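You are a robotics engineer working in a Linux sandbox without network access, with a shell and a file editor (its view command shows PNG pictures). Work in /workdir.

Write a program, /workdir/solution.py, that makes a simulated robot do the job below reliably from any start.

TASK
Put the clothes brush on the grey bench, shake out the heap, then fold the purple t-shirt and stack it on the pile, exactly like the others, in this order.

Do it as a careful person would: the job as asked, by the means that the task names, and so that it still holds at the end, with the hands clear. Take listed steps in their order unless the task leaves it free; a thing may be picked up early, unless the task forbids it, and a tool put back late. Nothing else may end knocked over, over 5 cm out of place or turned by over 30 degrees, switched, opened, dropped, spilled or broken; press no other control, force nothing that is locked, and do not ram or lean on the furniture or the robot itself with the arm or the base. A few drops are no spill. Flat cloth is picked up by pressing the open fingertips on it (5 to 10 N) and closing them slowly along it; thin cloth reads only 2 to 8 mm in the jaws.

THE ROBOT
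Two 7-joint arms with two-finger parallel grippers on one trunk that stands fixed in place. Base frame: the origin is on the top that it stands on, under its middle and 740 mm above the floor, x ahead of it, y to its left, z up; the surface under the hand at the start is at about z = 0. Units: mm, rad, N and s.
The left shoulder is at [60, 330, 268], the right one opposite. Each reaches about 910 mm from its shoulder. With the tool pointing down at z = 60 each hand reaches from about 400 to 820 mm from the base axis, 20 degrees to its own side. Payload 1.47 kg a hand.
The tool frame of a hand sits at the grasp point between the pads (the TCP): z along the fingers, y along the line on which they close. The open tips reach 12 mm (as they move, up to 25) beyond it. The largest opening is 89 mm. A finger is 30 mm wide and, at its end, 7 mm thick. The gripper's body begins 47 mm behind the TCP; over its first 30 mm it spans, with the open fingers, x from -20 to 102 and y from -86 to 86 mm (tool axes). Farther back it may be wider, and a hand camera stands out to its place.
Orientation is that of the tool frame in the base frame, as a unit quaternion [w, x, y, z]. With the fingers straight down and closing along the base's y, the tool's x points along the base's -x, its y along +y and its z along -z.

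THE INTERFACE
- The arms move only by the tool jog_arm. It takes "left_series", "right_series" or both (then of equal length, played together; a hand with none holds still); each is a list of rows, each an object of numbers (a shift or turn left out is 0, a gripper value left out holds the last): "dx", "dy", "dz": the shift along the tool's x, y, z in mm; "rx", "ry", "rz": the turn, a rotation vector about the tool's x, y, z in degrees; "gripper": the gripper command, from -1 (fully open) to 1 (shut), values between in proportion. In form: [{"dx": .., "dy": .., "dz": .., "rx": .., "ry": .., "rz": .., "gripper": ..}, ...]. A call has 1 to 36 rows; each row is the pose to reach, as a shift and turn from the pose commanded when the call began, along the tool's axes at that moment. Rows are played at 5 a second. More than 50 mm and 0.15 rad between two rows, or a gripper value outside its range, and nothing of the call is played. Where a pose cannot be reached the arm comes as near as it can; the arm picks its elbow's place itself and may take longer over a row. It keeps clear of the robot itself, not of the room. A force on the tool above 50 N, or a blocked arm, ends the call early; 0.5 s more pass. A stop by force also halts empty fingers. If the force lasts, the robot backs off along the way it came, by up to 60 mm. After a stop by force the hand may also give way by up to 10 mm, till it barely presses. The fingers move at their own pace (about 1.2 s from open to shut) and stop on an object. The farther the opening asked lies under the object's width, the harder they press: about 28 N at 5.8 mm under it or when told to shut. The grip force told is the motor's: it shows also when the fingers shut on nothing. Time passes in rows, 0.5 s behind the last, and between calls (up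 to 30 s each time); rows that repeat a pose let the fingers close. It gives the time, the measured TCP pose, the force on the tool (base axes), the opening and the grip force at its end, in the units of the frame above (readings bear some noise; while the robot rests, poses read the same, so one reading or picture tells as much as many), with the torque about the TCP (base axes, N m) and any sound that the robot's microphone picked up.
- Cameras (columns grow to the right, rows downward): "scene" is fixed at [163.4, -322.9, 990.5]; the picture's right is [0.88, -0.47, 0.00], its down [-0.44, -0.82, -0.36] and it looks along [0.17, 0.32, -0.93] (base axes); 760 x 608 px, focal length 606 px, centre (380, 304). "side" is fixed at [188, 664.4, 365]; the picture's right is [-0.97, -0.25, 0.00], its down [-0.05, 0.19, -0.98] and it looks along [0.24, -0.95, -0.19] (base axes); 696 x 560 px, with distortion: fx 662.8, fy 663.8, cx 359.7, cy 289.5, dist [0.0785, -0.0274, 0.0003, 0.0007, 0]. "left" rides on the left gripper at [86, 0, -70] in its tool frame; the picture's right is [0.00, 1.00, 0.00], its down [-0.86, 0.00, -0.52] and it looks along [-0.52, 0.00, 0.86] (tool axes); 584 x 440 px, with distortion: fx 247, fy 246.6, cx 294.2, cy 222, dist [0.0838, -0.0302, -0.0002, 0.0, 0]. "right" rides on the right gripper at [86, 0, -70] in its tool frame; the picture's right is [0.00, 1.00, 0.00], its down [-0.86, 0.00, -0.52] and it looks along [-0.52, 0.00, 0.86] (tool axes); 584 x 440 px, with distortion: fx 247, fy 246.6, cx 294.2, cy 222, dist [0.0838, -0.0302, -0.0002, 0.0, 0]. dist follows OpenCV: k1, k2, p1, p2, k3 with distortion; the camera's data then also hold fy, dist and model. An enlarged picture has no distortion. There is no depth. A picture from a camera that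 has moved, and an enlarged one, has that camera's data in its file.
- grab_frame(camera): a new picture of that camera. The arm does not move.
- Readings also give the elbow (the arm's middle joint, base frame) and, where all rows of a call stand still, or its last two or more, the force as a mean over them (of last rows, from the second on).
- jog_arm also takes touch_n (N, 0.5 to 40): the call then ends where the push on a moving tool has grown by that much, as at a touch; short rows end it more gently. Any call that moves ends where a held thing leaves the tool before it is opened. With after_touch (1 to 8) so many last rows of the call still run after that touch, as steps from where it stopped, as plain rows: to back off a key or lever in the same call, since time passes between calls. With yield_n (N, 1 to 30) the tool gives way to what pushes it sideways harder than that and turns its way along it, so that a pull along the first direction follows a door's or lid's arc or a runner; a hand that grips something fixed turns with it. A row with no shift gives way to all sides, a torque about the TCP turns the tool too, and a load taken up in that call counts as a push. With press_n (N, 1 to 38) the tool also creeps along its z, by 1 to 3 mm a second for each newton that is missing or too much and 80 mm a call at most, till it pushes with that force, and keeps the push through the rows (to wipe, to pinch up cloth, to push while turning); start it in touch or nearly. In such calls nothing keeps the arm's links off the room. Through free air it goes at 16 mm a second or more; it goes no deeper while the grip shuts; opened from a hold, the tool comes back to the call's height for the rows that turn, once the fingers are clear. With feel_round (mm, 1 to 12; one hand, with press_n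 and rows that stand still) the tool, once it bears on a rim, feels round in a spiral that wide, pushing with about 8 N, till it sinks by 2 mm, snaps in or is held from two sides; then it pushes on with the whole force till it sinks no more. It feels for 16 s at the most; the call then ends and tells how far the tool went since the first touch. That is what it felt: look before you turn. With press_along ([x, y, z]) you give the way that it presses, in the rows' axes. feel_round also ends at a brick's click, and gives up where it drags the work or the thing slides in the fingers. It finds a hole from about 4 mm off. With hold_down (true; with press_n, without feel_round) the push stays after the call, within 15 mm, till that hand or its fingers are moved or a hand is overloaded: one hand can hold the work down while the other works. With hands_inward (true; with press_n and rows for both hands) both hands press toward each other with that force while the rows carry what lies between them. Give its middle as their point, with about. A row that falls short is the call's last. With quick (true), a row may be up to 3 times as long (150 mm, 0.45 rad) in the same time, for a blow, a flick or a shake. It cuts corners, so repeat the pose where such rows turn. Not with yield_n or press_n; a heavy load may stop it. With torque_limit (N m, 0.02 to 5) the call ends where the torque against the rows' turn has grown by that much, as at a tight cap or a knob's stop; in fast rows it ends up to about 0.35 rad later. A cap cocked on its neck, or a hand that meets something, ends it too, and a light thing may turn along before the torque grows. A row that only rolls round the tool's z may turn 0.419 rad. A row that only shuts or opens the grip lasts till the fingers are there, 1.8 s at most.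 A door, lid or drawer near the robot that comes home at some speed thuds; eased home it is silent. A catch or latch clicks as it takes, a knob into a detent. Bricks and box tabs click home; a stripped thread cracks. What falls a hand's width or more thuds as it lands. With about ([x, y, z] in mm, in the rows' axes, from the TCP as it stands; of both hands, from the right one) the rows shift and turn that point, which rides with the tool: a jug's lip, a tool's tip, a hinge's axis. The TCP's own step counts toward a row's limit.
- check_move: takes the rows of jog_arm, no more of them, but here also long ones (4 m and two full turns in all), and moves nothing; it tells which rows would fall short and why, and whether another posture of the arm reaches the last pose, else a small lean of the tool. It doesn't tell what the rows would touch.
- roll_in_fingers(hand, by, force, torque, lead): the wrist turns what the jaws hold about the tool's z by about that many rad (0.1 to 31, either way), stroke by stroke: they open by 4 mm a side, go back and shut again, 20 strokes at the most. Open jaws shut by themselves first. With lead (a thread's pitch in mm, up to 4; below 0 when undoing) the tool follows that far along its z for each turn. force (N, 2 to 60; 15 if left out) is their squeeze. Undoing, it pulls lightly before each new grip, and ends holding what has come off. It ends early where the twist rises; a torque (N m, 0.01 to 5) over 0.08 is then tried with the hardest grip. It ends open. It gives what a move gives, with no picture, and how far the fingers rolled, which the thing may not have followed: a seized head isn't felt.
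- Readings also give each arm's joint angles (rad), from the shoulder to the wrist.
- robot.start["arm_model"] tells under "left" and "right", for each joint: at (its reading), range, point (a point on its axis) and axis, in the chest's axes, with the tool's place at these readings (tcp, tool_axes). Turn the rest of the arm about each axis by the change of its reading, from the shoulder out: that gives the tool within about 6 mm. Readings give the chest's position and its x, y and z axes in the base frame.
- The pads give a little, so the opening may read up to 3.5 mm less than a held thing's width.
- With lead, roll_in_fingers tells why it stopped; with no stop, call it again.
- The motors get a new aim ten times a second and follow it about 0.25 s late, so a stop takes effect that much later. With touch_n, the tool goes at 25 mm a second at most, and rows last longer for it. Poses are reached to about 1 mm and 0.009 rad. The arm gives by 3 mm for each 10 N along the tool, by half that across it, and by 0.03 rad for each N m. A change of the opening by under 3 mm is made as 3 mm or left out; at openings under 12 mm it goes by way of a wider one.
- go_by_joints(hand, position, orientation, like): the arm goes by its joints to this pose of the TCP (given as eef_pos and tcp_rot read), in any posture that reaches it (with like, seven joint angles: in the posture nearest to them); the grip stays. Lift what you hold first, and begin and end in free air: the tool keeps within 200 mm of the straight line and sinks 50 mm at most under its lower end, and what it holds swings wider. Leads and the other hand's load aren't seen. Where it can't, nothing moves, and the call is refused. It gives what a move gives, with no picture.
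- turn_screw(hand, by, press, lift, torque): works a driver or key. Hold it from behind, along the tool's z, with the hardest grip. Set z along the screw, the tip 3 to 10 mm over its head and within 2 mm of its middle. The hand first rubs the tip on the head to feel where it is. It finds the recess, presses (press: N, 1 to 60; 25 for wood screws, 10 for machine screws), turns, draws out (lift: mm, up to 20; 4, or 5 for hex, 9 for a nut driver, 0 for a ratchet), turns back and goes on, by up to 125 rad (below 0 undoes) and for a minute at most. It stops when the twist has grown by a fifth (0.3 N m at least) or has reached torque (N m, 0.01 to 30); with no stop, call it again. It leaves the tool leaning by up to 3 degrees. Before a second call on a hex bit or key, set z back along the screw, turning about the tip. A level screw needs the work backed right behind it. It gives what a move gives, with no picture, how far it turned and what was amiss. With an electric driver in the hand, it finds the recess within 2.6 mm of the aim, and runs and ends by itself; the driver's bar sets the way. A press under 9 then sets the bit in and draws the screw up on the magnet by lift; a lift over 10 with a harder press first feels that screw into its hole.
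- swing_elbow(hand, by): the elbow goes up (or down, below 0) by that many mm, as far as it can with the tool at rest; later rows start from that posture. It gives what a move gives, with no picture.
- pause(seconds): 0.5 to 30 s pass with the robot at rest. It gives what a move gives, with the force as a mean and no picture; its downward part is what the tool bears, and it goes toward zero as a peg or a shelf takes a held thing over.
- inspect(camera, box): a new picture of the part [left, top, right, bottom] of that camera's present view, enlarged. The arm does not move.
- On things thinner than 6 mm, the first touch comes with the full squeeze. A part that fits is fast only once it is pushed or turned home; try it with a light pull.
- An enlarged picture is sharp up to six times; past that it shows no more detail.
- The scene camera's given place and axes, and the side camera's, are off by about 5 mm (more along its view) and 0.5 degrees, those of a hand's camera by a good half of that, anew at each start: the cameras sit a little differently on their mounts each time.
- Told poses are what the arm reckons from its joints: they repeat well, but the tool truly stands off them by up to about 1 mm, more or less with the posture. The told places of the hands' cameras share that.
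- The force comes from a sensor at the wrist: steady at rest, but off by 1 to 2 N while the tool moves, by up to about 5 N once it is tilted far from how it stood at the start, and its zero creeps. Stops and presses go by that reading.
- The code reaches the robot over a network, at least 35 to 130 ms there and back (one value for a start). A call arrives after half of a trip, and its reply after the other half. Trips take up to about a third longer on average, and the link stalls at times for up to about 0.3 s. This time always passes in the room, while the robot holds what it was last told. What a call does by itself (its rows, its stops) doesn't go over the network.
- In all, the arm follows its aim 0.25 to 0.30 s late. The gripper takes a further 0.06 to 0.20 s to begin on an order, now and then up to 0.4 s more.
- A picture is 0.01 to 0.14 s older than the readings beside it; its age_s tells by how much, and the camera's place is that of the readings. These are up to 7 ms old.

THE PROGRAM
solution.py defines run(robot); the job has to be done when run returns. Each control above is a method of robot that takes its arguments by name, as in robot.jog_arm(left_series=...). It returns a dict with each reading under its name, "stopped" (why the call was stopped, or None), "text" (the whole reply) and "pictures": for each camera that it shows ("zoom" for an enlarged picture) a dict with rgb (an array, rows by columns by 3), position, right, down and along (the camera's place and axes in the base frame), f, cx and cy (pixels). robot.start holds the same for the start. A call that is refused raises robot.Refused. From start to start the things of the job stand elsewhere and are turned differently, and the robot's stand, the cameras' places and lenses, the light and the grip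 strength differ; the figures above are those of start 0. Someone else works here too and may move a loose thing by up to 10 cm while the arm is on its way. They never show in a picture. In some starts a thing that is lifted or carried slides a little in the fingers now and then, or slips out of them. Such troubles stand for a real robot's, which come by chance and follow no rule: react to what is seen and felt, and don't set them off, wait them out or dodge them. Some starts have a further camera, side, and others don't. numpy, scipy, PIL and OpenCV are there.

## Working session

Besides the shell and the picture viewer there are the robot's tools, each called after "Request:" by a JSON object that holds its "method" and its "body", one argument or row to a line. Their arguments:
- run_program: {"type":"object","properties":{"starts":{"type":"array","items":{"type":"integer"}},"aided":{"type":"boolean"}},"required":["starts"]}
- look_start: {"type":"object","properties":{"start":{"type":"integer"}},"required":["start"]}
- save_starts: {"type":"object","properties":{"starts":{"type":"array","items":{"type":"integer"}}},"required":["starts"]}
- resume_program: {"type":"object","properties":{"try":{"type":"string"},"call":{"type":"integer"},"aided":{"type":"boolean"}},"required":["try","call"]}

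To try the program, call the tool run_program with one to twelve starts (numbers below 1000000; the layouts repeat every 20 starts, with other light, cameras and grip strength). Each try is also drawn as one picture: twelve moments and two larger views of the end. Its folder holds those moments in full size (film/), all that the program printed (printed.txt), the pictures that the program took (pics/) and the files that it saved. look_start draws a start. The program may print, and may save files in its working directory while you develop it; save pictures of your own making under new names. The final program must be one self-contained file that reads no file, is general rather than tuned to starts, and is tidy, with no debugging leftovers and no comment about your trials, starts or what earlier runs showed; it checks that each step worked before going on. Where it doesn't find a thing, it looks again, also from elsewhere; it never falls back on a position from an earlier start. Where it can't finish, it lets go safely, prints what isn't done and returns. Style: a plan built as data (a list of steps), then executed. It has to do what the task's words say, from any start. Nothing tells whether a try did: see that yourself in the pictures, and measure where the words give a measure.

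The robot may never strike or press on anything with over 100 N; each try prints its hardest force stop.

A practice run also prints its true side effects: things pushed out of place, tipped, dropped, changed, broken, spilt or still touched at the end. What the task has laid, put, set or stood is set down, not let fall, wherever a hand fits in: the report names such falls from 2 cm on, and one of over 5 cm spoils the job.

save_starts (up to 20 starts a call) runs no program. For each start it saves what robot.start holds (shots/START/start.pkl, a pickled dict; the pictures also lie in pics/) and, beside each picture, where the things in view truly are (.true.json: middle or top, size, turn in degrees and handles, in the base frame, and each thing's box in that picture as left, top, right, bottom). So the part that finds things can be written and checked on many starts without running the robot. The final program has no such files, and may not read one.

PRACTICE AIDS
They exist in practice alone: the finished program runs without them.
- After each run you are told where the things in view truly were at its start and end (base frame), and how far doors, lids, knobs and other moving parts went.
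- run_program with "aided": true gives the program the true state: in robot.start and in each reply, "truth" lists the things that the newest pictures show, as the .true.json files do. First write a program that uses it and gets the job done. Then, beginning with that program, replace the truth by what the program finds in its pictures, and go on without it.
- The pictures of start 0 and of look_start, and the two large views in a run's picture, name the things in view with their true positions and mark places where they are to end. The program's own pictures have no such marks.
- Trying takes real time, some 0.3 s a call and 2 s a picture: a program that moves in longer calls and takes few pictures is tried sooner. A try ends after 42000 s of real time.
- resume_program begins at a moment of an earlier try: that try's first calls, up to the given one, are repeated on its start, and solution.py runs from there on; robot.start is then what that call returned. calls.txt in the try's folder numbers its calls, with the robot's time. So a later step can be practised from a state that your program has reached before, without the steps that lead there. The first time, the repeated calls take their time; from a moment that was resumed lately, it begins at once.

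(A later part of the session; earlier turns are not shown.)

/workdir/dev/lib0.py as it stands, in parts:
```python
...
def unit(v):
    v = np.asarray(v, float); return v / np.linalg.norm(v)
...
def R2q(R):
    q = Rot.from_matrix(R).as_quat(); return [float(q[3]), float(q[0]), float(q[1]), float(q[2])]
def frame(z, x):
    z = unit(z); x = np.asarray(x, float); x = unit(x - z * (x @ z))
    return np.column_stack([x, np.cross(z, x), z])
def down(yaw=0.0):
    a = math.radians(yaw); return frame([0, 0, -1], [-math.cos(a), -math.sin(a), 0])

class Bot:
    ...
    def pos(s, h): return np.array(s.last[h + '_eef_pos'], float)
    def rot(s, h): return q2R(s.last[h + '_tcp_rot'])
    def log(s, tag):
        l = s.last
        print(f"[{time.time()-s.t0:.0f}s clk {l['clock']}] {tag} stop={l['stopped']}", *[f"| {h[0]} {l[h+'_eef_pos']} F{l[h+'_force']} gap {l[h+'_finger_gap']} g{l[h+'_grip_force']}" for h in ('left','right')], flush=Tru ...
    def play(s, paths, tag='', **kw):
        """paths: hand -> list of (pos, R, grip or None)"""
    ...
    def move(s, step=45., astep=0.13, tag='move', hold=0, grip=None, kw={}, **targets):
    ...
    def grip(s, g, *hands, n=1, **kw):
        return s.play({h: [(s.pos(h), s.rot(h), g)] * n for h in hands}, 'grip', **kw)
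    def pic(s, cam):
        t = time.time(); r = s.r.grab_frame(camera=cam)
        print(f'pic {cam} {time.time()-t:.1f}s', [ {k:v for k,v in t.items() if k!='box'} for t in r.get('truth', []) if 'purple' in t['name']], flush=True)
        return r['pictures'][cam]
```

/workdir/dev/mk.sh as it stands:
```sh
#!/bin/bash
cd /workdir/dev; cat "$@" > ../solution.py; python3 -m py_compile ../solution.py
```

Request:
{"method": "run_program", "body": {
  "starts": [0],
  "aided": true
}}

```text
start 0: the program ran to its end; ended at 21 s after 14 calls; force stops 0; side effects: tee is still touched; picture: runs/003_start0/film.png
truly, at the start (base frame, mm): clothes brush middle [345.0, -422.0, 59.0], turned -9.0 degrees; grey bench top [345.0, -253.0, 0.0], turned -90.0 degrees; purple t-shirt middle [337.0, -20.0, 44.0], its own corners (two of the hem, then the upper outer ends) [[243.0, -28.0, 3.0], [347.0, -2.0, 2.0], [256.0, -145.0, 12.0], [268.0, 39.0, 1.0]], the middle of its top edge [446.0, -52.0, 4.0], 12% lying open; laundry tray middle [478.0, 282.0, 25.0], turned -161.0 degrees; folded pink t-shirt middle [363.0, -523.0, 34.0], turned -92.0 degrees; folded grey t-shirt middle [379.0, -522.0, 14.0], turned -95.0 degrees; shirt board middle [369.0, -519.0, 3.0], turned -93.0 degrees
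truly, at the end (base frame, mm): clothes brush middle [345.0, -422.0, 59.0], turned -9.0 degrees; grey bench top [345.0, -253.0, 0.0], turned -90.0 degrees; purple t-shirt middle [378.0, -72.0, 620.0], its own corners (two of the hem, then the upper outer ends) [[397.0, -153.0, 618.0], [392.0, -118.0, 655.0], [348.0, -166.0, 475.0], [285.0, -38.0, 420.0]], the middle of its top edge [403.0, -128.0, 431.0], 8% lying open; folded pink t-shirt middle [363.0, -523.0, 34.0], turned -92.0 degrees; folded grey t-shirt middle [379.0, -522.0, 14.0], turned -95.0 degrees; shirt board middle [369.0, -519.0, 3.0], turned -93.0 degrees
 l [337.3, -20.1, 89.9] F[0.2, -0.1, 0.2] gap 88.8 g0.1 | r [420.1, -450.2, 329.8] F[0.1, 0.1, -0.1] gap 88.8 g0.1
[106s clk 8.7] grip stop=None | l [336.7, -19.8, 90.7] F[0.0, -0.1, 0.8] gap 11.6 g26.6 | r [420.1, -450.2, 329.8] F[0.2, 0.0, -0.1] gap 88.8 g0.0
[167s clk 11.2] move stop=None | l [336.9, -19.2, 399.5] F[0.1, -0.1, -1.5] gap 11.6 g26.3 | r [420.2, -450.2, 329.8] F[0.2, 0.1, -0.2] gap 88.8 g0.2
pic side 4.0s [{'name': 'purple t-shirt', 'centre': [325.0, -11.0, 239.0], 'corners': [[198.0, -25.0, 165.0], [268.0, -108.0, 291.0], [426.0, 5.0, 395.0], [312.0, 88.0, 60.0]], 'top_z': 429.0, 'own_corners': [[225.0, -61.0, 188.0], [320.0, -32.0, 239.0], [317.0, -47.0, 79.0], [242.0, 7.0, 34.0]], 'lies_open': 0.09, 'neck': [349.0, 25.0, 50.0]}]
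[274s clk 15.8] move stop=None | l [386.5, -18.3, 750.0] F[0.1, 0.3, -1.4] gap 10.4 g22.5 | r [420.2, -450.2, 329.8] F[0.0, 0.1, -0.2] gap 88.8 g0.1
[366s clk 19.9] move stop=None | l [386.2, -18.4, 750.4] F[-0.1, 0.2, -1.4] gap 9.9 g22.9 | r [349.6, -399.6, 400.2] F[-1.8, 0.6, -0.2] gap 88.8 g0.1
pic side 5.3s [{'name': 'purple t-shirt', 'centre': [378.0, -72.0, 620.0], 'corners': [[253.0, -67.0, 548.0], [389.0, -186.0, 427.0], [467.0, -103.0, 687.0], [386.0, 6.0, 724.0]], 'top_z': 807.0, 'own_corners': [[397.0, -153.0, 618.0], [392.0, -118.0, 655.0], [348.0, -166.0, 475.0], [285.0, -38.0, 420.0]], 'lies_open': 0.08, 'neck': [403.0, -128.0, 431.0]}]
pic right 8.5s [{'name': 'purple t-shirt', 'centre': [378.0, -72.0, 620.0], 'corners': [[253.0, -67.0, 548.0], [389.0, -186.0, 428.0], [467.0, -103.0, 687.0], [386.0, 6.0, 724.0]], 'top_z': 807.0, 'own_corners': [[397.0, -153.0, 618.0], [392.0, -118.0, 655.0], [348.0, -166.0, 475.0], [285.0, -39.0, 420.0]], 'lies_open': 0.08, 'neck': [403.0, -128.0, 431.0]}]
pic scene 3.8s [{'name': 'purple t-shirt', 'centre': [378.0, -72.0, 620.0], 'corners': [[253.0, -67.0, 548.0], [389.0, -186.0, 428.0], [467.0, -103.0, 687.0], [386.0, 6.0, 724.0]], 'top_z': 807.0, 'own_corners': [[397.0, -153.0, 618.0], [392.0, -118.0, 655.0], [348.0, -166.0, 475.0], [285.0, -38.0, 420.0]], 'lies_open': 0.08, 'neck': [403.0, -128.0, 431.0]}]
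pic left 4.4s [{'name': 'purple t-shirt', 'centre': [378.0, -72.0, 620.0], 'corners': [[253.0, -67.0, 548.0], [389.0, -186.0, 428.0], [467.0, -103.0, 687.0], [386.0, 6.0, 724.0]], 'top_z': 807.0, 'own_corners': [[397.0, -153.0, 618.0], [392.0, -118.0, 655.0], [348.0, -166.0, 475.0], [285.0, -38.0, 420.0]], 'lies_open': 0.08, 'neck': [403.0, -128.0, 431.0]}]
```

```bash
cd /workdir; ls -R runs/003_start0; cat runs/003_start0/printed.txt | cut -c1-400; cat runs/003_start0/calls.txt | cut -c1-200
```

```text
runs/003_start0:
calls.txt
film
film.png
pics
printed.txt
solution.py

runs/003_start0/film:
00_0s.png
01_0s.png
02_5s.png
03_5s.png
04_11s.png
05_11s.png
06_20s.png
07_20s.png
08_21s.png
09_21s.png
10_21s.png
11_21s.png

runs/003_start0/pics:
000_left.json
000_left.png
000_right.json
000_right.png
000_scene.json
000_scene.png
000_side.json
000_side.png
001_zoom.json
001_zoom.png
003_right.json
003_right.png
004_left.json
004_left.png
010_side.json
010_side.png
014_side.json
014_side.png
015_right.json
015_right.png
016_scene.json
016_scene.png
017_left.json
017_left.png
/workdir/runs/003_start0 ['.link', 'solution.py', 'printed.txt', 'pics']
[{'name': 'clothes brush', 'centre': [345.0, -422.0, 59.0], 'size': [126.0, 42.0, 30.0], 'yaw': -9.0, 'tilt': 0, 'foot_top_z': [44.0, 74.0]}, {'name': 'grey bench', 'top': [345.0, -253.0, 0.0], 'size': [1380.0, 780.0], 'yaw': -90.0}, {'name': 'purple t-shirt', 'centre': [337.0, -20.0, 44.0], 'corners': [[247.0, 51.0, 3.0], [271.0, -165.0, 7.0], [445.0, -91.0, 10.0], [400.0, 55.0, 62.0]], 'top_z': 
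[3s clk 2.6] move stop=None | l [336.8, -19.9, 249.8] F[0.0, 0.0, 0.1] gap 88.8 g0.0 | r [420.2, -450.1, 329.7] F[0.1, 0.0, -0.1] gap 88.8 g0.0
clock: 2.6
left_eef_pos: [336.8, -19.9, 249.8]
left_tcp_rot: [0.0, -0.001, 1.0, -0.001]
left_force: [0.0, 0.0, 0.1]
left_torque: [0.0, 0.0, 0.0]
left_finger_gap: 88.8
left_grip_force: 0.0
left_joint angles: [0.981, -0.093, -0.077, 2.08, -0.007, 1.154, -2.232]
left_elbow: [77.0, 311.1, 565.1]
right_eef_pos: [420.2, -450.1, 329.7]
right_tcp_rot: [-0.001, -0.001, 1.0, 0.002]
right_force: [0.1, 0.0, -0.1]
right_torque: [-0.02, 0.02, 0.01]
right_finger_gap: 88.8
right_grip_force: 0.0
right_joint angles: [1.182, -0.899, -0.962, 2.026, -0.7, 1.702, -2.8]
right_elbow: [20.3, -541.0, 474.0]
left joints allow a turn about the tool's z of: [0.698, -5.236]
right joints allow a turn about the tool's z of: [6.283, -0.698]
chest position: [0.2, -0.1, 268.1]
chest axes: [[1.0, 0.0, 0.0], [0.0, 1.0, 0.0], [0.0, 0.0, 1.0]]
dict_keys(['stopped', 'text', 'clock', 'left_eef_pos', 'left_tcp_rot', 'left_force', 'left_torque', 'left_finger_gap', 'left_grip_force', 'left_joint angles', 'left_elbow', 'right_eef_pos', 'right_tcp_rot', 'right_force', 'right_torque', 'right_finger_gap', 'right_grip_force', 'right_joint angles', 'right_elbow', "left joints allow a turn about the tool's z of", "right joints allow a turn about th
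pic right 0.6s [{'name': 'purple t-shirt', 'centre': [337.0, -20.0, 44.0], 'corners': [[247.0, 51.0, 3.0], [271.0, -165.0, 7.0], [445.0, -91.0, 10.0], [400.0, 55.0, 62.0]], 'top_z': 144.0, 'own_corners': [[243.0, -28.0, 3.0], [347.0, -2.0, 2.0], [256.0, -145.0, 12.0], [268.0, 39.0, 1.0]], 'lies_open': 0.12, 'neck': [446.0, -52.0, 4.0]}]
pic left 0.5s [{'name': 'purple t-shirt', 'centre': [337.0, -20.0, 44.0], 'corners': [[247.0, 51.0, 3.0], [271.0, -165.0, 7.0], [445.0, -91.0, 10.0], [400.0, 55.0, 62.0]], 'top_z': 144.0, 'own_corners': [[243.0, -28.0, 3.0], [347.0, -2.0, 2.0], [256.0, -145.0, 12.0], [268.0, 39.0, 1.0]], 'lies_open': 0.12, 'neck': [446.0, -52.0, 4.0]}]
[15s clk 5.1] move stop=None | l [337.3, -20.1, 89.9] F[0.2, -0.1, 0.2] gap 88.8 g0.1 | r [420.1, -450.2, 329.8] F[0.1, 0.1, -0.1] gap 88.8 g0.1
[106s clk 8.7] grip stop=None | l [336.7, -19.8, 90.7] F[0.0, -0.1, 0.8] gap 11.6 g26.6 | r [420.1, -450.2, 329.8] F[0.2, 0.0, -0.1] gap 88.8 g0.0
[167s clk 11.2] move stop=None | l [336.9, -19.2, 399.5] F[0.1, -0.1, -1.5] gap 11.6 g26.3 | r [420.2, -450.2, 329.8] F[0.2, 0.1, -0.2] gap 88.8 g0.2
pic side 4.0s [{'name': 'purple t-shirt', 'centre': [325.0, -11.0, 239.0], 'corners': [[198.0, -25.0, 165.0], [268.0, -108.0, 291.0], [426.0, 5.0, 395.0], [312.0, 88.0, 60.0]], 'top_z': 429.0, 'own_corners': [[225.0, -61.0, 188.0], [320.0, -32.0, 239.0], [317.0, -47.0, 79.0], [242.0, 7.0, 34.0]], 'lies_open': 0.09, 'neck': [349.0, 25.0, 50.0]}]
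[274s clk 15.8] move stop=None | l [386.5, -18.3, 750.0] F[0.1, 0.3, -1.4] gap 10.4 g22.5 | r [420.2, -450.2, 329.8] F[0.0, 0.1, -0.2] gap 88.8 g0.1
[366s clk 19.9] move stop=None | l [386.2, -18.4, 750.4] F[-0.1, 0.2, -1.4] gap 9.9 g22.9 | r [349.6, -399.6, 400.2] F[-1.8, 0.6, -0.2] gap 88.8 g0.1
pic side 5.3s [{'name': 'purple t-shirt', 'centre': [378.0, -72.0, 620.0], 'corners': [[253.0, -67.0, 548.0], [389.0, -186.0, 427.0], [467.0, -103.0, 687.0], [386.0, 6.0, 724.0]], 'top_z': 807.0, 'own_corners': [[397.0, -153.0, 618.0], [392.0, -118.0, 655.0], [348.0, -166.0, 475.0], [285.0, -38.0, 420.0]], 'lies_open': 0.08, 'neck': [403.0, -128.0, 431.0]}]
pic right 8.5s [{'name': 'purple t-shirt', 'centre': [378.0, -72.0, 620.0], 'corners': [[253.0, -67.0, 548.0], [389.0, -186.0, 428.0], [467.0, -103.0, 687.0], [386.0, 6.0, 724.0]], 'top_z': 807.0, 'own_corners': [[397.0, -153.0, 618.0], [392.0, -118.0, 655.0], [348.0, -166.0, 475.0], [285.0, -39.0, 420.0]], 'lies_open': 0.08, 'neck': [403.0, -128.0, 431.0]}]
pic scene 3.8s [{'name': 'purple t-shirt', 'centre': [378.0, -72.0, 620.0], 'corners': [[253.0, -67.0, 548.0], [389.0, -186.0, 428.0], [467.0, -103.0, 687.0], [386.0, 6.0, 724.0]], 'top_z': 807.0, 'own_corners': [[397.0, -153.0, 618.0], [392.0, -118.0, 655.0], [348.0, -166.0, 475.0], [285.0, -38.0, 420.0]], 'lies_open': 0.08, 'neck': [403.0, -128.0, 431.0]}]
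pic left 4.4s [{'name': 'purple t-shirt', 'centre': [378.0, -72.0, 620.0], 'corners': [[253.0, -67.0, 548.0], [389.0, -186.0, 428.0], [467.0, -103.0, 687.0], [386.0, 6.0, 724.0]], 'top_z': 807.0, 'own_corners': [[397.0, -153.0, 618.0], [392.0, -118.0, 655.0], [348.0, -166.0, 475.0], [285.0, -38.0, 420.0]], 'lies_open': 0.08, 'neck': [403.0, -128.0, 431.0]}]
1 0.1 s inspect
2 2.6 s jog_arm
3 2.8 s grab_frame
4 3.0 s grab_frame
5 5.1 s jog_arm
6 8.7 s jog_arm
7 11.2 s jog_arm
8 11.3 s grab_frame
9 15.8 s jog_arm
10 19.9 s jog_arm
11 20.1 s grab_frame
12 20.4 s grab_frame
13 20.6 s grab_frame
14 20.7 s grab_frame
```

View /workdir/runs/003_start0/film.png

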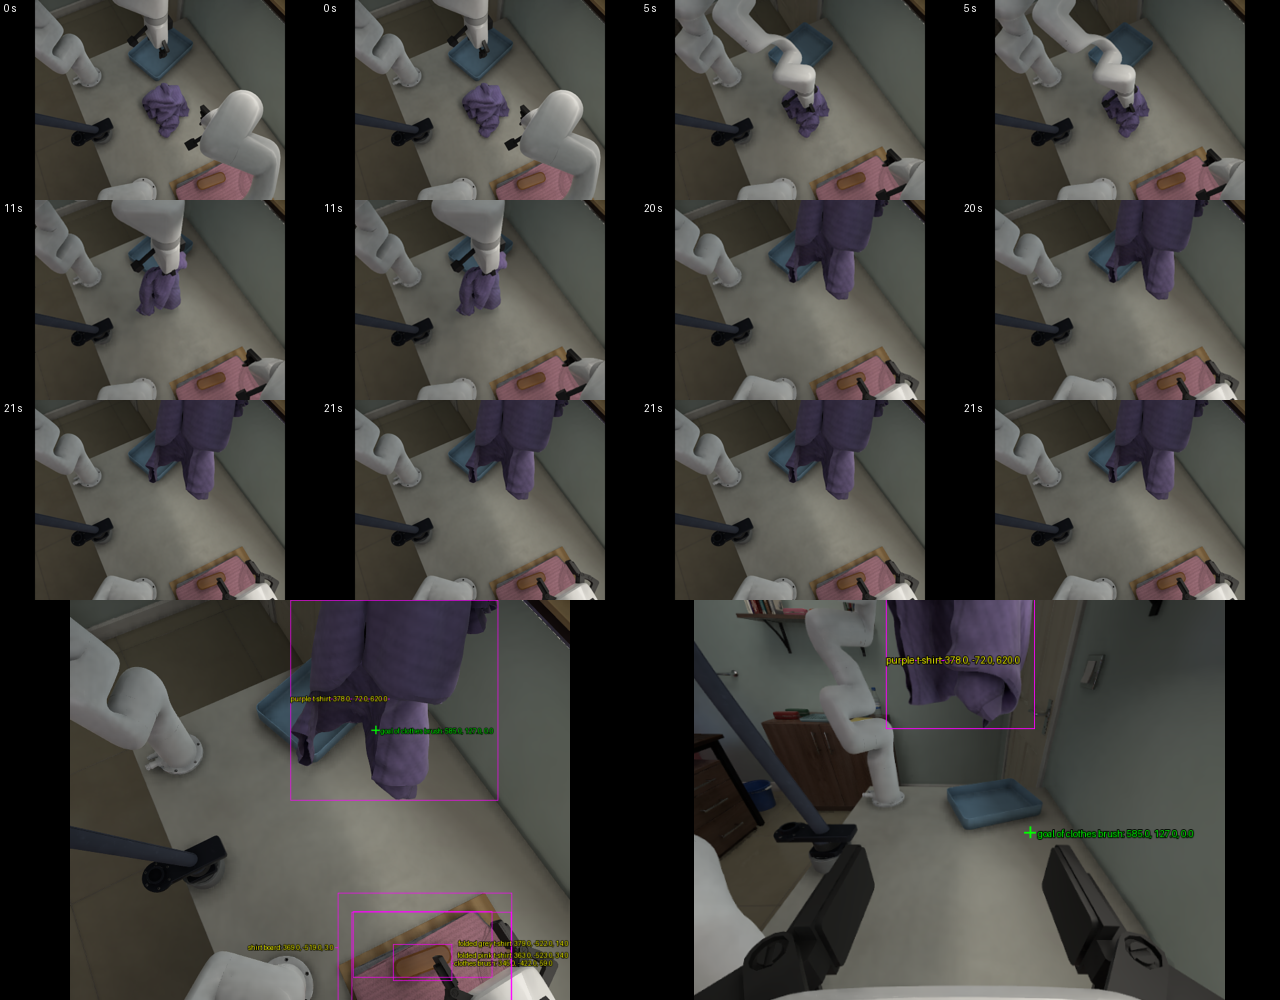

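```bash
cd /workdir; cat > dev/mont.py <<'E'
import sys
from PIL import Image, ImageDraw
def mont(files, out, cols=3, w=584):
    ims=[Image.open(f).convert('RGB') for f in files]
    ims=[i.resize((w,int(i.height*w/i.width)),Image.LANCZOS) for i in ims]
    h=max(i.height for i in ims); rows=(len(ims)+cols-1)//cols
    M=Image.new('RGB',(w*cols,h*rows))
    for k,i in enumerate(ims):
        M.paste(i,(w*(k%cols),h*(k//cols)))
        ImageDraw.Draw(M).text((w*(k%cols)+3,h*(k//cols)+3),'/'.join(files[k].split('/')[-3::2]),fill=(255,255,0))
    M.save(out)
if __name__=='__main__':
    mont(sys.argv[3:], '/tmp/m.png', int(sys.argv[1]), int(sys.argv[2]))
E
P=runs/003_start0/pics; python3 dev/mont.py 3 584 $P/001_zoom.png $P/003_right.png $P/004_left.png $P/010_side.png $P/015_right.png $P/017_left.png; cat $P/001_zoom.json; python3 -c "
from PIL import Image; print(Image.open('$P/001_zoom.png').size)"
```

```text
{"position": [284.0, -277.2, 407.6], "right": [-0.0014, 1.0, 0.0038], "down": [0.8579, -0.0008, 0.5138], "along": [0.5138, 0.0039, -0.8579], "f": 694.5, "cx": 678.6, "cy": 309.5, "age_s": 0.015}(584, 443)
```

View /tmp/m.png

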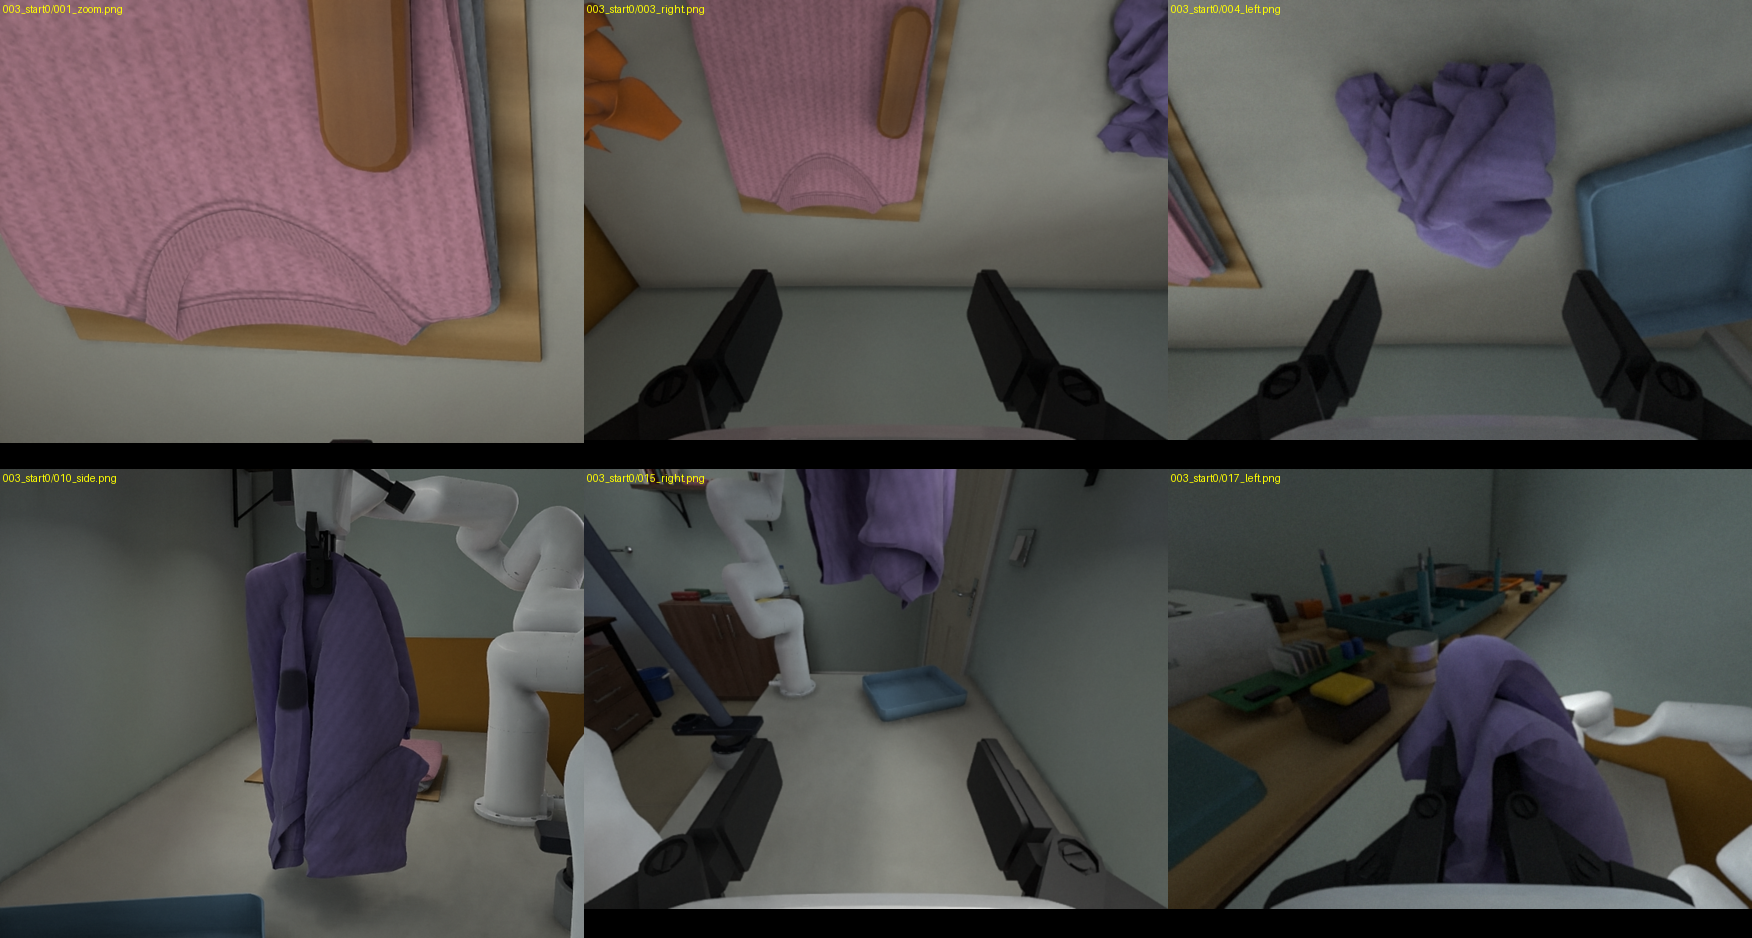

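```bash
cd /workdir; cat > dev/geo.py <<'E'
import json,glob,pickle,numpy as np,cv2
def truth(s):
    T={}
    for f in glob.glob(f'/workdir/shots/{s}/pics/*.true.json'):
        for t in json.load(open(f))['things']: T[t['name']]=t
    return T
def start(s): return pickle.load(open(f'/workdir/shots/{s}/start.pkl','rb'))
def loadpic(path):
    p=json.load(open(path.replace('.png','.json'))); p={k:(np.array(v) if isinstance(v,list) else v) for k,v in p.items()}
    p['rgb']=cv2.imread(path)[:,:,::-1].copy(); return p
def rays(p,uv):
    uv=np.asarray(uv,float).reshape(-1,2)
    K=np.array([[p['f'],0,p['cx']],[0,p.get('fy',p['f']),p['cy']],[0,0,1.]])
    n=cv2.undistortPoints(uv[:,None],K,np.array(p.get('dist',np.zeros(5)),float))[:,0]
    return n[:,:1]*p['right']+n[:,1:]*p['down']+p['along']
def proj(p,X):
    d=np.asarray(X,float)-p['position']; z=d@p['along']; x=d@p['right']/z; y=d@p['down']/z
    if 'dist' in p:
        k1,k2,p1,p2,_=p['dist']; r2=np.minimum(x*x+y*y,2.6); g=1+k1*r2+k2*r2*r2
        x,y=x*g+2*p1*x*y+p2*(r2+2*x*x),y*g+p1*(r2+2*y*y)+2*p2*x*y
    return np.stack([x*p['f']+p['cx'],y*p.get('fy',p['f'])+p['cy']],-1)
def ortho(p,z=0,x=(-150,800),y=(-1000,900),res=2.):
    X,Y=np.meshgrid(np.arange(x[1],x[0],-res),np.arange(y[1],y[0],-res),indexing='ij')
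    uv=proj(p,np.stack([X,Y,np.full_like(X,z)],-1)).astype(np.float32)
    return cv2.remap(p['rgb'],uv[...,0],uv[...,1],cv2.INTER_LINEAR)
E
cat > /tmp/a.py <<'E'
import sys; sys.path.insert(0,'/workdir/dev')
from geo import *
# shelf edge: pixels read from the montage (scale 0.75)
obs={1:[(800-570,0),(1140-570,168)],3:[(322,0),(512,456)],5:[(1275-1140,0),(570,800-456)],6:[(449,0),(487,456)],9:[(435,0),(540,456)],14:[(1595-1140,0),(570,283)],17:[(1660-1140,0),(1530-1140,456)]}
A=[];b=[]
for s,o in obs.items():
    p=start(s)['pictures']['scene']; cx=truth(s)['grey bench']['top'][0]
    for r in rays(p,np.array(o)/0.75):
        k=r[0]/r[2]; A.append([1,-k]); b.append(p['position'][0]-cx-k*p['position'][2])
x,*_=np.linalg.lstsq(np.array(A),np.array(b),rcond=None); print('shelf edge dx from bench centre, z',x,np.array(A)@x-b)
ims=[]
for s in [0,4,7,8,12,17]:
    o=ortho(start(s)['pictures']['scene'],res=3.); ims.append(o)
cv2.imwrite('/tmp/m.png',np.vstack([np.hstack(ims[i:i+2]) for i in (0,2,4)])[:,:,::-1])
E
python3 /tmp/a.py; find / \( -name 'libLLVM*' -o -name 'libOSMesa*' -o -name 'libEGL*' -o -name 'libgallium*' -o -name 'libgccjit*' \) 2>/dev/null | head
```

```text
shelf edge dx from bench centre, z [ 72.35663606 777.36573478] [-14.5908012  -12.67262817 -19.34642017  -9.65354158  66.79229029
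  76.14720771 -15.54383345 -13.83712349 -12.51662247 -11.88318896
   7.43094497   2.15416792 -24.90858969 -17.57186171]
```

View /tmp/m.png

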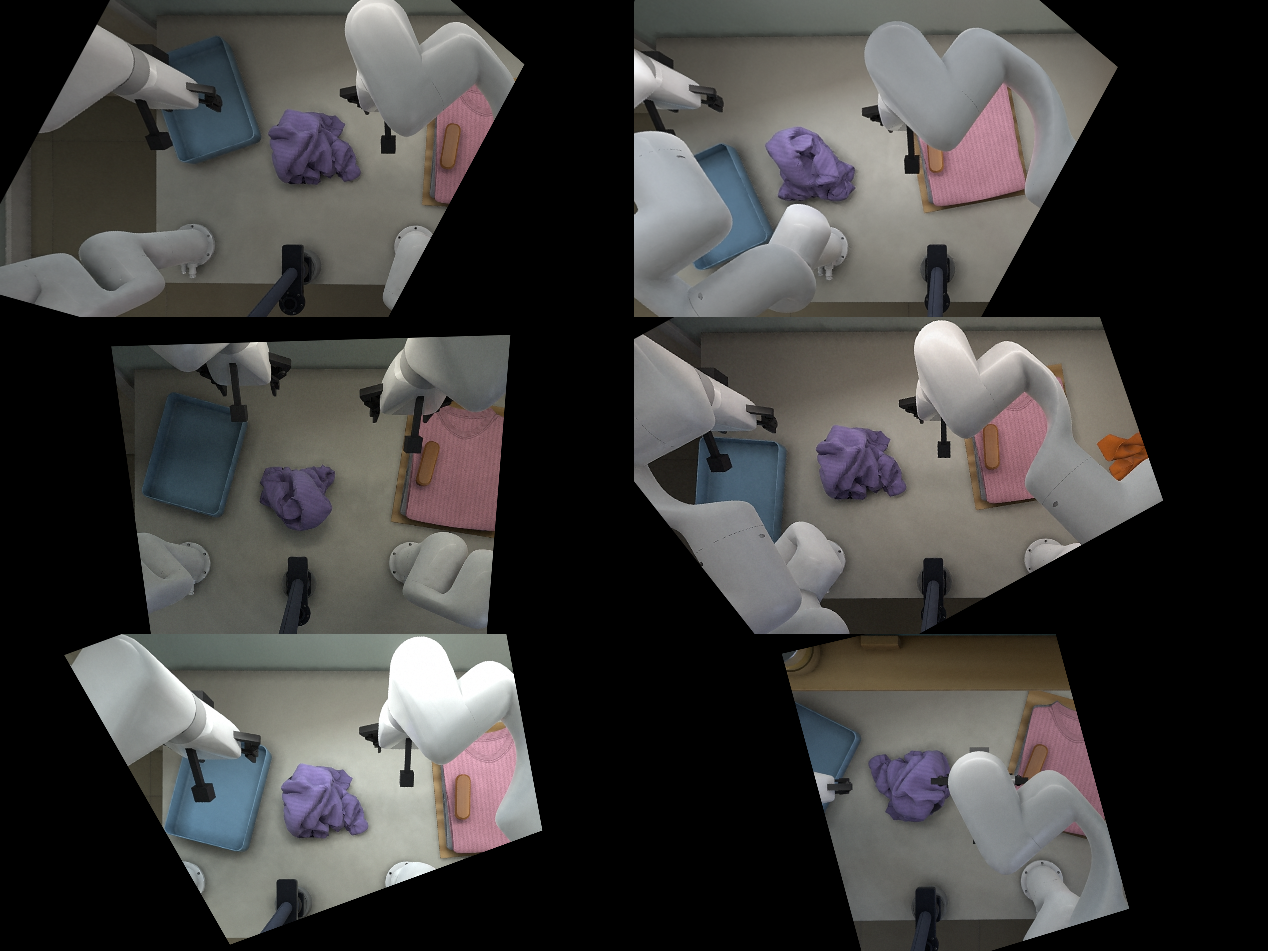

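```bash
cd /workdir; sed -i 's/5:\[(1275-1140,0),(570,800-456)\]/5:[(1275-1140,0),(570,760-456)]/' /tmp/a.py; sed -i 's/5:\[(1275-1140,0),(570,760-456)\],//' /tmp/a.py; python3 /tmp/a.py; find / -name 'libLLVM*' 2>/dev/null | head; env | grep -iE 'gl|mesa'; python3 -c "import mujoco; print(mujoco.__version__)"
```

```text
shelf edge dx from bench centre, z [104.96065047 730.92288024] [-9.08341808 -7.00852431 -5.76432706  5.45229133 -1.35660094  0.69513584
 -2.93145016 -2.18583276 14.85104445  8.79906328 -5.04245837  3.57507677]
3.10.0
```

```bash
cd /workdir/dev; cat > kin.py <<'E'
class Arm:
    def __init__(s, model, chest):
        s.at = np.array(model['at']); s.range = np.array(model['range'])
        s.pt = np.array(model['point']) + chest; s.ax = np.array([unit(a) for a in model['axis']])
        s.tcp = np.array(model['tcp']) + chest
        s.R0 = Rot.from_matrix(np.array(model['tool_axes']).T).as_matrix()
    def fk(s, q):
        R, t = np.eye(3), np.zeros(3); P = np.empty((7, 3)); A = np.empty((7, 3))
        M = Rot.from_rotvec(s.ax * (np.asarray(q) - s.at)[:, None]).as_matrix()
        for i in range(7):
            P[i] = R @ s.pt[i] + t; A[i] = R @ s.ax[i]
            R = R @ M[i]; t = P[i] - R @ s.pt[i]
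        return R @ s.tcp + t, R @ s.R0, P, A
    def ik(s, p, R, q, n=30):
        q = np.array(q, float)
        for _ in range(n):
            c, C, P, A = s.fk(q)
            e = np.r_[(p - c) / 300., Rot.from_matrix(R @ C.T).as_rotvec()]
            if np.abs(e).max() < 1e-3: break
            J = np.vstack([np.cross(A, c - P).T / 300., A.T])
            d = J.T @ np.linalg.solve(J @ J.T + 1e-3 * np.eye(6), e)
            q = np.clip(q + d * min(1, .3 / np.abs(d).max()), s.range[:, 0], s.range[:, 1])
        return q, np.abs(e).max()
E
cat > /tmp/a.py <<'E'
import sys; sys.path.insert(0,'/workdir/dev')
from geo import *
exec(open('/workdir/dev/lib0.py').read()); exec(open('/workdir/dev/kin.py').read())
np.set_printoptions(precision=2,suppress=True,linewidth=150)
st=start(0); arms={h:Arm(st['arm_model'][h],np.array([0,0,268.])) for h in ('left','right')}
for h in arms:
    p,R,P,A=arms[h].fk(np.zeros(7)); print(h,p,'\n',R,'\n',np.hstack([P,A]))
def path(h,poses):
    a=arms[h]; q=np.array(st[h+'_joint angles']); p,R,*_=a.fk(q)
    for p1,R1 in poses:
        p1=np.array(p1,float); rv=Rot.from_matrix(R.T@R1).as_rotvec(); w=0
        for t in np.linspace(0,1,20):
            q,e=a.ik(p+(p1-p)*t,R@Rot.from_rotvec(rv*t).as_matrix(),q); w=max(w,e)
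        print(h,p1,R1[:,2],'err',round(w,3),q,'elbow',a.fk(q)[2][3]); p,R=p1,R1
path('left',[([337,-20,90],down()),([300,0,400],down()),([280,0,750],frame([0.3,-1,0],[-1,0,0])),([280,0,850],frame([0.3,-1,0],[-1,0,0])),([280,0,950],frame([0.3,-1,0.4],[-1,0,0])),([350,200,400],frame([0.5,-1,-.3],[-1,0,1])),([300,0,300],frame([0.5,-1,-0.],[0,0,1])),([300,0,100],frame([0.5,-1,-0.3],[0,0,1]))])
path('right',[([350,-300,300],frame([0.5,1,-0.3],[0,0,1])),([300,0,300],frame([0.5,1,0],[0,0,1])),([300,0,100],frame([0.5,1,-0.3],[0,0,1])),([280,0,850],frame([0.3,1,0],[0,0,1])),([280,0,950],frame([0.3,1,0.4],[0,0,1])),([350,-260,650],frame([1,0.5,-0.5],[0,0,1]))])
E
python3 /tmp/a.py
```

```text
left [ -41.12  329.99 1150.19] 
 [[-1.  0. -0.]
 [-0. -1.  0.]
 [-0.  0.  1.]] 
 [[  60.    330.    268.      0.      0.     -1.  ]
 [  60.    330.    268.     -0.      1.      0.  ]
 [  59.98  329.99  561.      0.      0.     -1.  ]
 [ 112.5   330.06  561.     -0.      1.      0.  ]
 [  35.    329.97  903.44    0.      0.     -1.  ]
 [  35.    329.97  903.44   -0.      1.      0.  ]
 [ -41.06  330.01 1000.39    0.     -0.     -1.  ]]
right [ -41.03 -330.08 1150.29] 
 [[-1.  0.  0.]
 [-0. -1.  0.]
 [ 0.  0.  1.]] 
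 [[  60.   -330.    268.      0.      0.      1.  ]
 [  60.   -330.    268.      0.      1.      0.  ]
 [  59.98 -330.01  561.02   -0.      0.      1.  ]
 [ 112.46 -329.99  561.03    0.      1.     -0.  ]
 [  34.98 -329.94  903.56    0.      0.      1.  ]
 [  34.98 -329.94  903.56   -0.      1.     -0.  ]
 [ -41.03 -330.02 1000.49    0.      0.      1.  ]]
left [337. -20.  90.] [ 0.  0. -1.] err 0.001 [ 1.01  0.14 -0.1   2.31  0.02  0.69 -2.26] elbow [113.93 255.28 551.05]
left [300.   0. 400.] [ 0.  0. -1.] err 0.001 [ 1.03 -0.21 -0.08  1.77 -0.02  1.58 -2.19] elbow [ 58.35 340.55 565.48]
left [280.   0. 750.] [ 0.29 -0.96  0.  ] err 0.0 [ 1.17 -0.75 -0.14  2.02  0.61  0.38 -2.24] elbow [  2.73 482.28 517.27]
left [280.   0. 850.] [ 0.29 -0.96  0.  ] err 0.0 [ 1.1  -0.55 -0.14  1.59  0.52  0.62 -2.09] elbow [ 17.22 430.32 544.97]
left [280.   0. 950.] [ 0.27 -0.89  0.36] err 0.0 [ 1.27 -0.41 -0.17  1.4   0.72  0.28 -2.17] elbow [ 47.95 399.13 557.28]
left [350. 200. 400.] [ 0.43 -0.86 -0.26] err 0.0 [ 0.62 -1.33 -0.56  2.88  0.63  0.66 -2.06] elbow [-146.35  511.98  381.62]
left [300.   0. 300.] [ 0.45 -0.89 -0.  ] err 0.001 [ 2.47 -1.64 -1.34  3.07  0.25 -1.29 -1.66] elbow [321.58 471.86 260.16]
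left [300.   0. 100.] [ 0.43 -0.86 -0.26] err 0.001 [ 2.4  -1.81 -2.1   2.97 -0.21 -1.2  -1.85] elbow [295.02 485.58 172.23]
right [ 350. -300.  300.] [ 0.43  0.86 -0.26] err 0.001 [ 0.4  -1.3  -1.05  2.9   0.34  0.91 -1.55] elbow [-175.81 -479.06  371.89]
right [300.   0. 300.] [0.45 0.89 0.  ] err 0.101 [ 2.51 -1.75 -1.31  3.06  0.3  -1.32 -1.78] elbow [ 323.91 -462.    228.66]
right [300.   0. 100.] [ 0.43  0.86 -0.26] err 0.001 [ 2.33 -1.91 -2.09  2.98 -0.16 -1.19 -1.97] elbow [ 278.37 -491.88  146.63]
right [280.   0. 850.] [0.29 0.96 0.  ] err 0.161 [ 2.88 -0.45 -0.43  0.67  1.82 -1.24 -2.92] elbow [ 147.42 -330.92  552.56]
right [280.   0. 950.] [0.27 0.89 0.36] err 0.161 [ 2.86 -0.45 -0.42  0.67  1.75 -0.9  -2.88] elbow [ 145.72 -332.69  553.07]
right [ 350. -260.  650.] [ 0.82  0.41 -0.41] err 3.025 [ 1.99 -2.02  3.05 -0.05  3.05 -1.66 -3.05] elbow [ 153.35 -551.62   92.53]
```

```bash
cd /workdir; grep dict_keys runs/003_start0/printed.txt | cut -c380-; cd dev; cat > e2.py <<'E'
SG = {'left': 1, 'right': -1}
def other(h): return 'left' if h == 'right' else 'right'
def tilted(h, tilt, yaw=60):
    """tool leaned out from straight down by tilt degrees, toward the heading yaw (inward)"""
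    a = math.radians(-SG[h] * yaw); t = math.radians(tilt); u = np.array([math.cos(a), math.sin(a), 0])
    return frame(u * math.sin(t) + [0, 0, -math.cos(t)], -u * math.cos(t) + [0, 0, -math.sin(t)])
def tee(b, cam='scene'):
    for c in (cam, 'side', 'scene', 'left', 'right'):
        r = b.r.grab_frame(camera=c)
        T = [t for t in r.get('truth', []) if 'purple' in t['name']]
        if T:
            t = T[0]; print('  tee', c, t['own_corners'], 'neck', t['neck'], 'open', t['lies_open'], flush=True)
            return np.array(t['own_corners']), t
def air_grasp(b, h, k):
    C, t = tee(b, 'side'); p = C[k]
    R = tilted(h, float(np.interp(p[2], [300, 700], [45, 85])), 70)
    b.move(**{h: (p - R[:, 2] * 130 + [0, 0, 10], R)}, grip=-1)
    C, t = tee(b, h); p = C[k]
    d = unit(b.pos(other(h)) - p)
    b.move(**{h: p + d * 12 + R[:, 2] * 8}, step=30)
    b.pic(h)
    b.grip(1, h)
def run(robot):
    b = Bot(robot)
    y0 = robot.start['left_eef_pos'][1]
    mode = {114: 'sleeves', 145: 'hems', 77: 'diag', 131: 'hems2'}[round(y0)]
    heap = [t for t in robot.start['truth'] if 'purple' in t['name']][0]; c = heap['centre']
    cx, cy = [t for t in robot.start['truth'] if 'bench' in t['name']][0]['top'][:2]
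    X = cx - 20 if cx < 300 else 290; Y = c[1]
    if mode == 'sleeves':
        b.move(left=([300, 60, 650], tilted('left', 100, 90))); b.pic('left')
        b.move(left=([300, 60, 350], tilted('left', 0, 40)))
    b.move(left=([c[0], c[1], 220], tilted('left', 0, 40)), right=([330, -330, 380], tilted('right', 20, 50)))
    b.move(left=[c[0], c[1], heap['top_z'] - 35], step=40)
    b.grip(1, 'left')
    b.move(left=([X, Y, 700], tilted('left', 65)), step=48)
    P, R = b.pos('left'), b.rot('left')
    b.play({'left': [(P + [0, 0, dz], R, None) for dz in (-120, -120, 0, 0, -120, -120, 0, 0)]}, 'shake', quick=True)
    C, t = tee(b, 'side')
    pair = {'sleeves': [2, 3], 'hems': [0, 1], 'hems2': [0, 1], 'diag': [0, 1, 2, 3]}[mode]
    k = min(pair, key=lambda i: C[i, 2])
    air_grasp(b, 'right', k)
    b.move(right=b.pos('right') + [0, -80, 30], left=b.pos('left') + [0, 80, -100])
    b.grip(-1, 'left')
    b.move(left=([330, 330, 450], tilted('left', 45, 70)), right=([X, Y, 880], tilted('right', 90, 70)), step=48)
    C, t = tee(b, 'left'); b.pic('scene')
    k2 = min([i for i in pair if i != k], key=lambda i: C[i, 2])
    air_grasp(b, 'left', k2)
    w = {'sleeves': 330, 'hems': 230, 'hems2': 230, 'diag': 380}[mode]
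    b.move(left=([X, Y + w, 760], tilted('left', 75, 20)), right=([X, Y - w, 760], tilted('right', 75, 20)), step=40)
    tee(b, 'scene')
    b.move(left=b.pos('left') + [0, 90, 0], right=b.pos('right') - [0, 90, 0], step=5, kw=dict(touch_n=3.))
    tee(b, 'scene'); b.pic('side'); b.pic('left')
E
./mk.sh lib0.py e2.py; cat > /tmp/a.py <<'E'
import sys; sys.path.insert(0,'/workdir/dev')
from geo import *
exec(open('/workdir/dev/lib0.py').read()); exec(open('/workdir/dev/kin.py').read()); exec(open('/workdir/dev/e2.py').read())
np.set_printoptions(precision=2,suppress=True,linewidth=150)
st=start(0); arms={h:Arm(st['arm_model'][h],np.array([0,0,268.])) for h in ('left','right')}
def path(h,poses):
    a=arms[h]; q=np.array(st[h+'_joint angles']); p,R,*_=a.fk(q)
    for p1,R1 in poses:
        p1=np.array(p1,float); rv=Rot.from_matrix(R.T@R1).as_rotvec(); w=0
        for t in np.linspace(0,1,20):
            q,e=a.ik(p+(p1-p)*t,R@Rot.from_rotvec(rv*t).as_matrix(),q); w=max(w,e)
        print(h,p1,R1[:,2],'err',round(w,3),q,'elbow',a.fk(q)[2][3]); p,R=p1,R1
L,R='left','right'
path(L,[([300,60,650],tilted(L,100,90)),([300,60,350],tilted(L,0,40)),([337,-20,90],tilted(L,0,40)),([250,0,700],tilted(L,65)),([330,330,450],tilted(L,45,70)),([250,100,400],tilted(L,55,70)),([250,0,100],tilted(L,45,70)),([250,300,760],tilted(L,75,20))])
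path(R,[([330,-330,380],tilted(R,20,50)),([250,-100,400],tilted(R,55,70)),([250,0,880],tilted(R,90,70)),([250,-300,760],tilted(R,75,20))])
E
python3 /tmp/a.py
```

```text
allow a turn about the tool's z of", 'chest position', 'chest axes', 'truth', 'pictures']) []
left [300.  60. 650.] [ 0.   -0.98  0.17] err 0.001 [ 2.19 -1.59 -0.7   2.36 -0.98  0.41 -3.05] elbow [257.5  550.09 302.04]
left [300.  60. 350.] [ 0.  0. -1.] err 0.001 [ 1.96 -0.64 -0.78  2.05 -0.44  1.58 -2.56] elbow [149.08 451.29 524.83]
left [337. -20.  90.] [ 0.  0. -1.] err 0.001 [ 2.9  -0.35 -1.98  2.29 -0.47  0.76 -2.6 ] elbow [187.25 312.09 536.51]
left [250.   0. 700.] [ 0.45 -0.78 -0.42] err 0.0 [ 1.88 -0.81 -0.3   1.82 -0.76  1.07 -2.66] elbow [127.92 494.13 506.86]
left [330. 330. 450.] [ 0.24 -0.66 -0.71] err 0.001 [ 2.06 -1.89 -0.19  2.13 -0.87  2.06 -3.05] elbow [206.71 585.55 225.82]
left [250. 100. 400.] [ 0.28 -0.77 -0.57] err 0.001 [ 2.26 -1.94 -0.42  2.72 -1.18  1.55 -2.58] elbow [262.18 539.65 206.54]
left [250.   0. 100.] [ 0.24 -0.66 -0.71] err 0.001 [ 1.96 -1.88 -1.83  2.96 -2.3   1.16 -2.55] elbow [210.45 565.59 165.67]
left [250. 300. 760.] [ 0.91 -0.33 -0.26] err 0.001 [ 1.69 -1.1   0.11  1.74 -1.21  1.75 -2.48] elbow [ 82.94 566.7  447.03]
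right [ 330. -330.  380.] [ 0.22  0.26 -0.94] err 0.001 [ 1.48 -1.51 -0.54  2.29 -0.74  1.88 -3.05] elbow [  61.56 -621.01  330.72]
right [ 250. -100.  400.] [ 0.28  0.77 -0.57] err 0.001 [ 1.73 -1.69 -0.53  2.77 -0.87  1.09 -2.83] elbow [ 133.92 -618.15  279.2 ]
right [250.   0. 880.] [ 0.34  0.94 -0.  ] err 0.0 [ 2.14 -0.69 -0.42  1.45 -0.83  0.8  -2.8 ] elbow [ 158.65 -444.78  524.35]
right [ 250. -300.  760.] [ 0.91  0.33 -0.26] err 0.0 [ 1.42 -1.13  0.05  1.76 -1.    1.54 -2.57] elbow [  19.95 -568.67  441.35]
```

```bash
cd /workdir/dev; python3 - <<'E'
s=open('e2.py').read()
s=s.replace("-u * math.cos(t) + [0, 0, -math.sin(t)])","u * math.cos(t) + [0, 0, math.sin(t)])")
s=s.replace("""    if mode == 'sleeves':
        b.move(left=([300, 60, 650], tilted('left', 100, 90))); b.pic('left')
""","""    for h in ('left', 'right'):
        b.last = robot.go_by_joints(hand=h, position=[380., SG[h] * 170., 350.], orientation=R2q(tilted(h, 0, 30)), like=[0.5, -0.2, 0, 1.9, 0, 1.4, 0]); b.log('joints'); print(b.last[h + '_joint angles'])
    if mode == 'sleeves':
        b.move(left=([280, 60, 700], tilted('left', 130, 80))); b.pic('left')
""")
open('e2.py','w').write(s)
E
./mk.sh lib0.py e2.py; sed -i "s/q=np.array(st\[h+'_joint angles'\])/q=np.array([0.5,-0.2,0,1.9,0,1.4,0])/; s/\[300,60,650\],tilted(L,100,90)/[280,60,700],tilted(L,130,80)/" /tmp/a.py; python3 /tmp/a.py
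```

```text
left [280.  60. 700.] [ 0.13 -0.75  0.64] err 0.0 [ 2.38 -1.44 -0.59  2.59  0.24 -0.69 -1.2 ] elbow [286.4  504.82 350.37]
left [300.  60. 350.] [ 0.  0. -1.] err 0.0 [ 0.39 -0.43  0.35  2.08  0.14  1.47  0.  ] elbow [-17.26 342.33 555.2 ]
left [337. -20.  90.] [ 0.  0. -1.] err 0.001 [ 0.41  0.16  0.5   2.31 -0.12  0.7   0.29] elbow [133.99 271.01 550.23]
left [250.   0. 700.] [ 0.45 -0.78 -0.42] err 0.0 [ 0.62 -0.75  0.18  1.85  0.41  0.92 -0.27] elbow [-76.42 415.64 518.32]
left [330. 330. 450.] [ 0.24 -0.66 -0.71] err 0.0 [ 0.69 -1.13 -0.64  2.24  0.06  1.44 -0.98] elbow [-110.09  511.42  431.59]
left [250. 100. 400.] [ 0.28 -0.77 -0.57] err 0.001 [ 0.75 -1.32 -0.1   2.81  0.46  0.84 -0.71] elbow [-134.55  519.07  390.52]
left [250.   0. 100.] [ 0.24 -0.66 -0.71] err 0.0 [ 2.54 -0.45 -1.54  3.06  0.27 -0.69 -0.68] elbow [194.11 359.05 532.16]
left [250. 300. 760.] [ 0.91 -0.33 -0.26] err 0.0 [ 0.03 -1.09 -0.08  1.83  0.36  1.15 -0.32] elbow [-174.72  340.33  450.78]
right [ 330. -330.  380.] [ 0.22  0.26 -0.94] err 0.001 [ 0.43 -0.97 -0.38  2.37 -0.09  1.43 -0.7 ] elbow [-126.21 -437.72  473.77]
right [ 250. -100.  400.] [ 0.28  0.77 -0.57] err 0.001 [ 0.77 -1.33 -0.11  2.82  0.44  0.83 -0.69] elbow [-130.64 -523.59  389.65]
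right [250.   0. 880.] [ 0.34  0.94 -0.  ] err 0.001 [ 0.86 -0.52  0.03  1.47  0.54  0.69 -0.41] elbow [  -6.72 -405.56  548.1 ]
right [ 250. -300.  760.] [ 0.91  0.33 -0.26] err 0.001 [ 0.28 -1.11 -0.08  1.84  0.1   1.11 -0.14] elbow [-168.42 -399.06  445.96]
```

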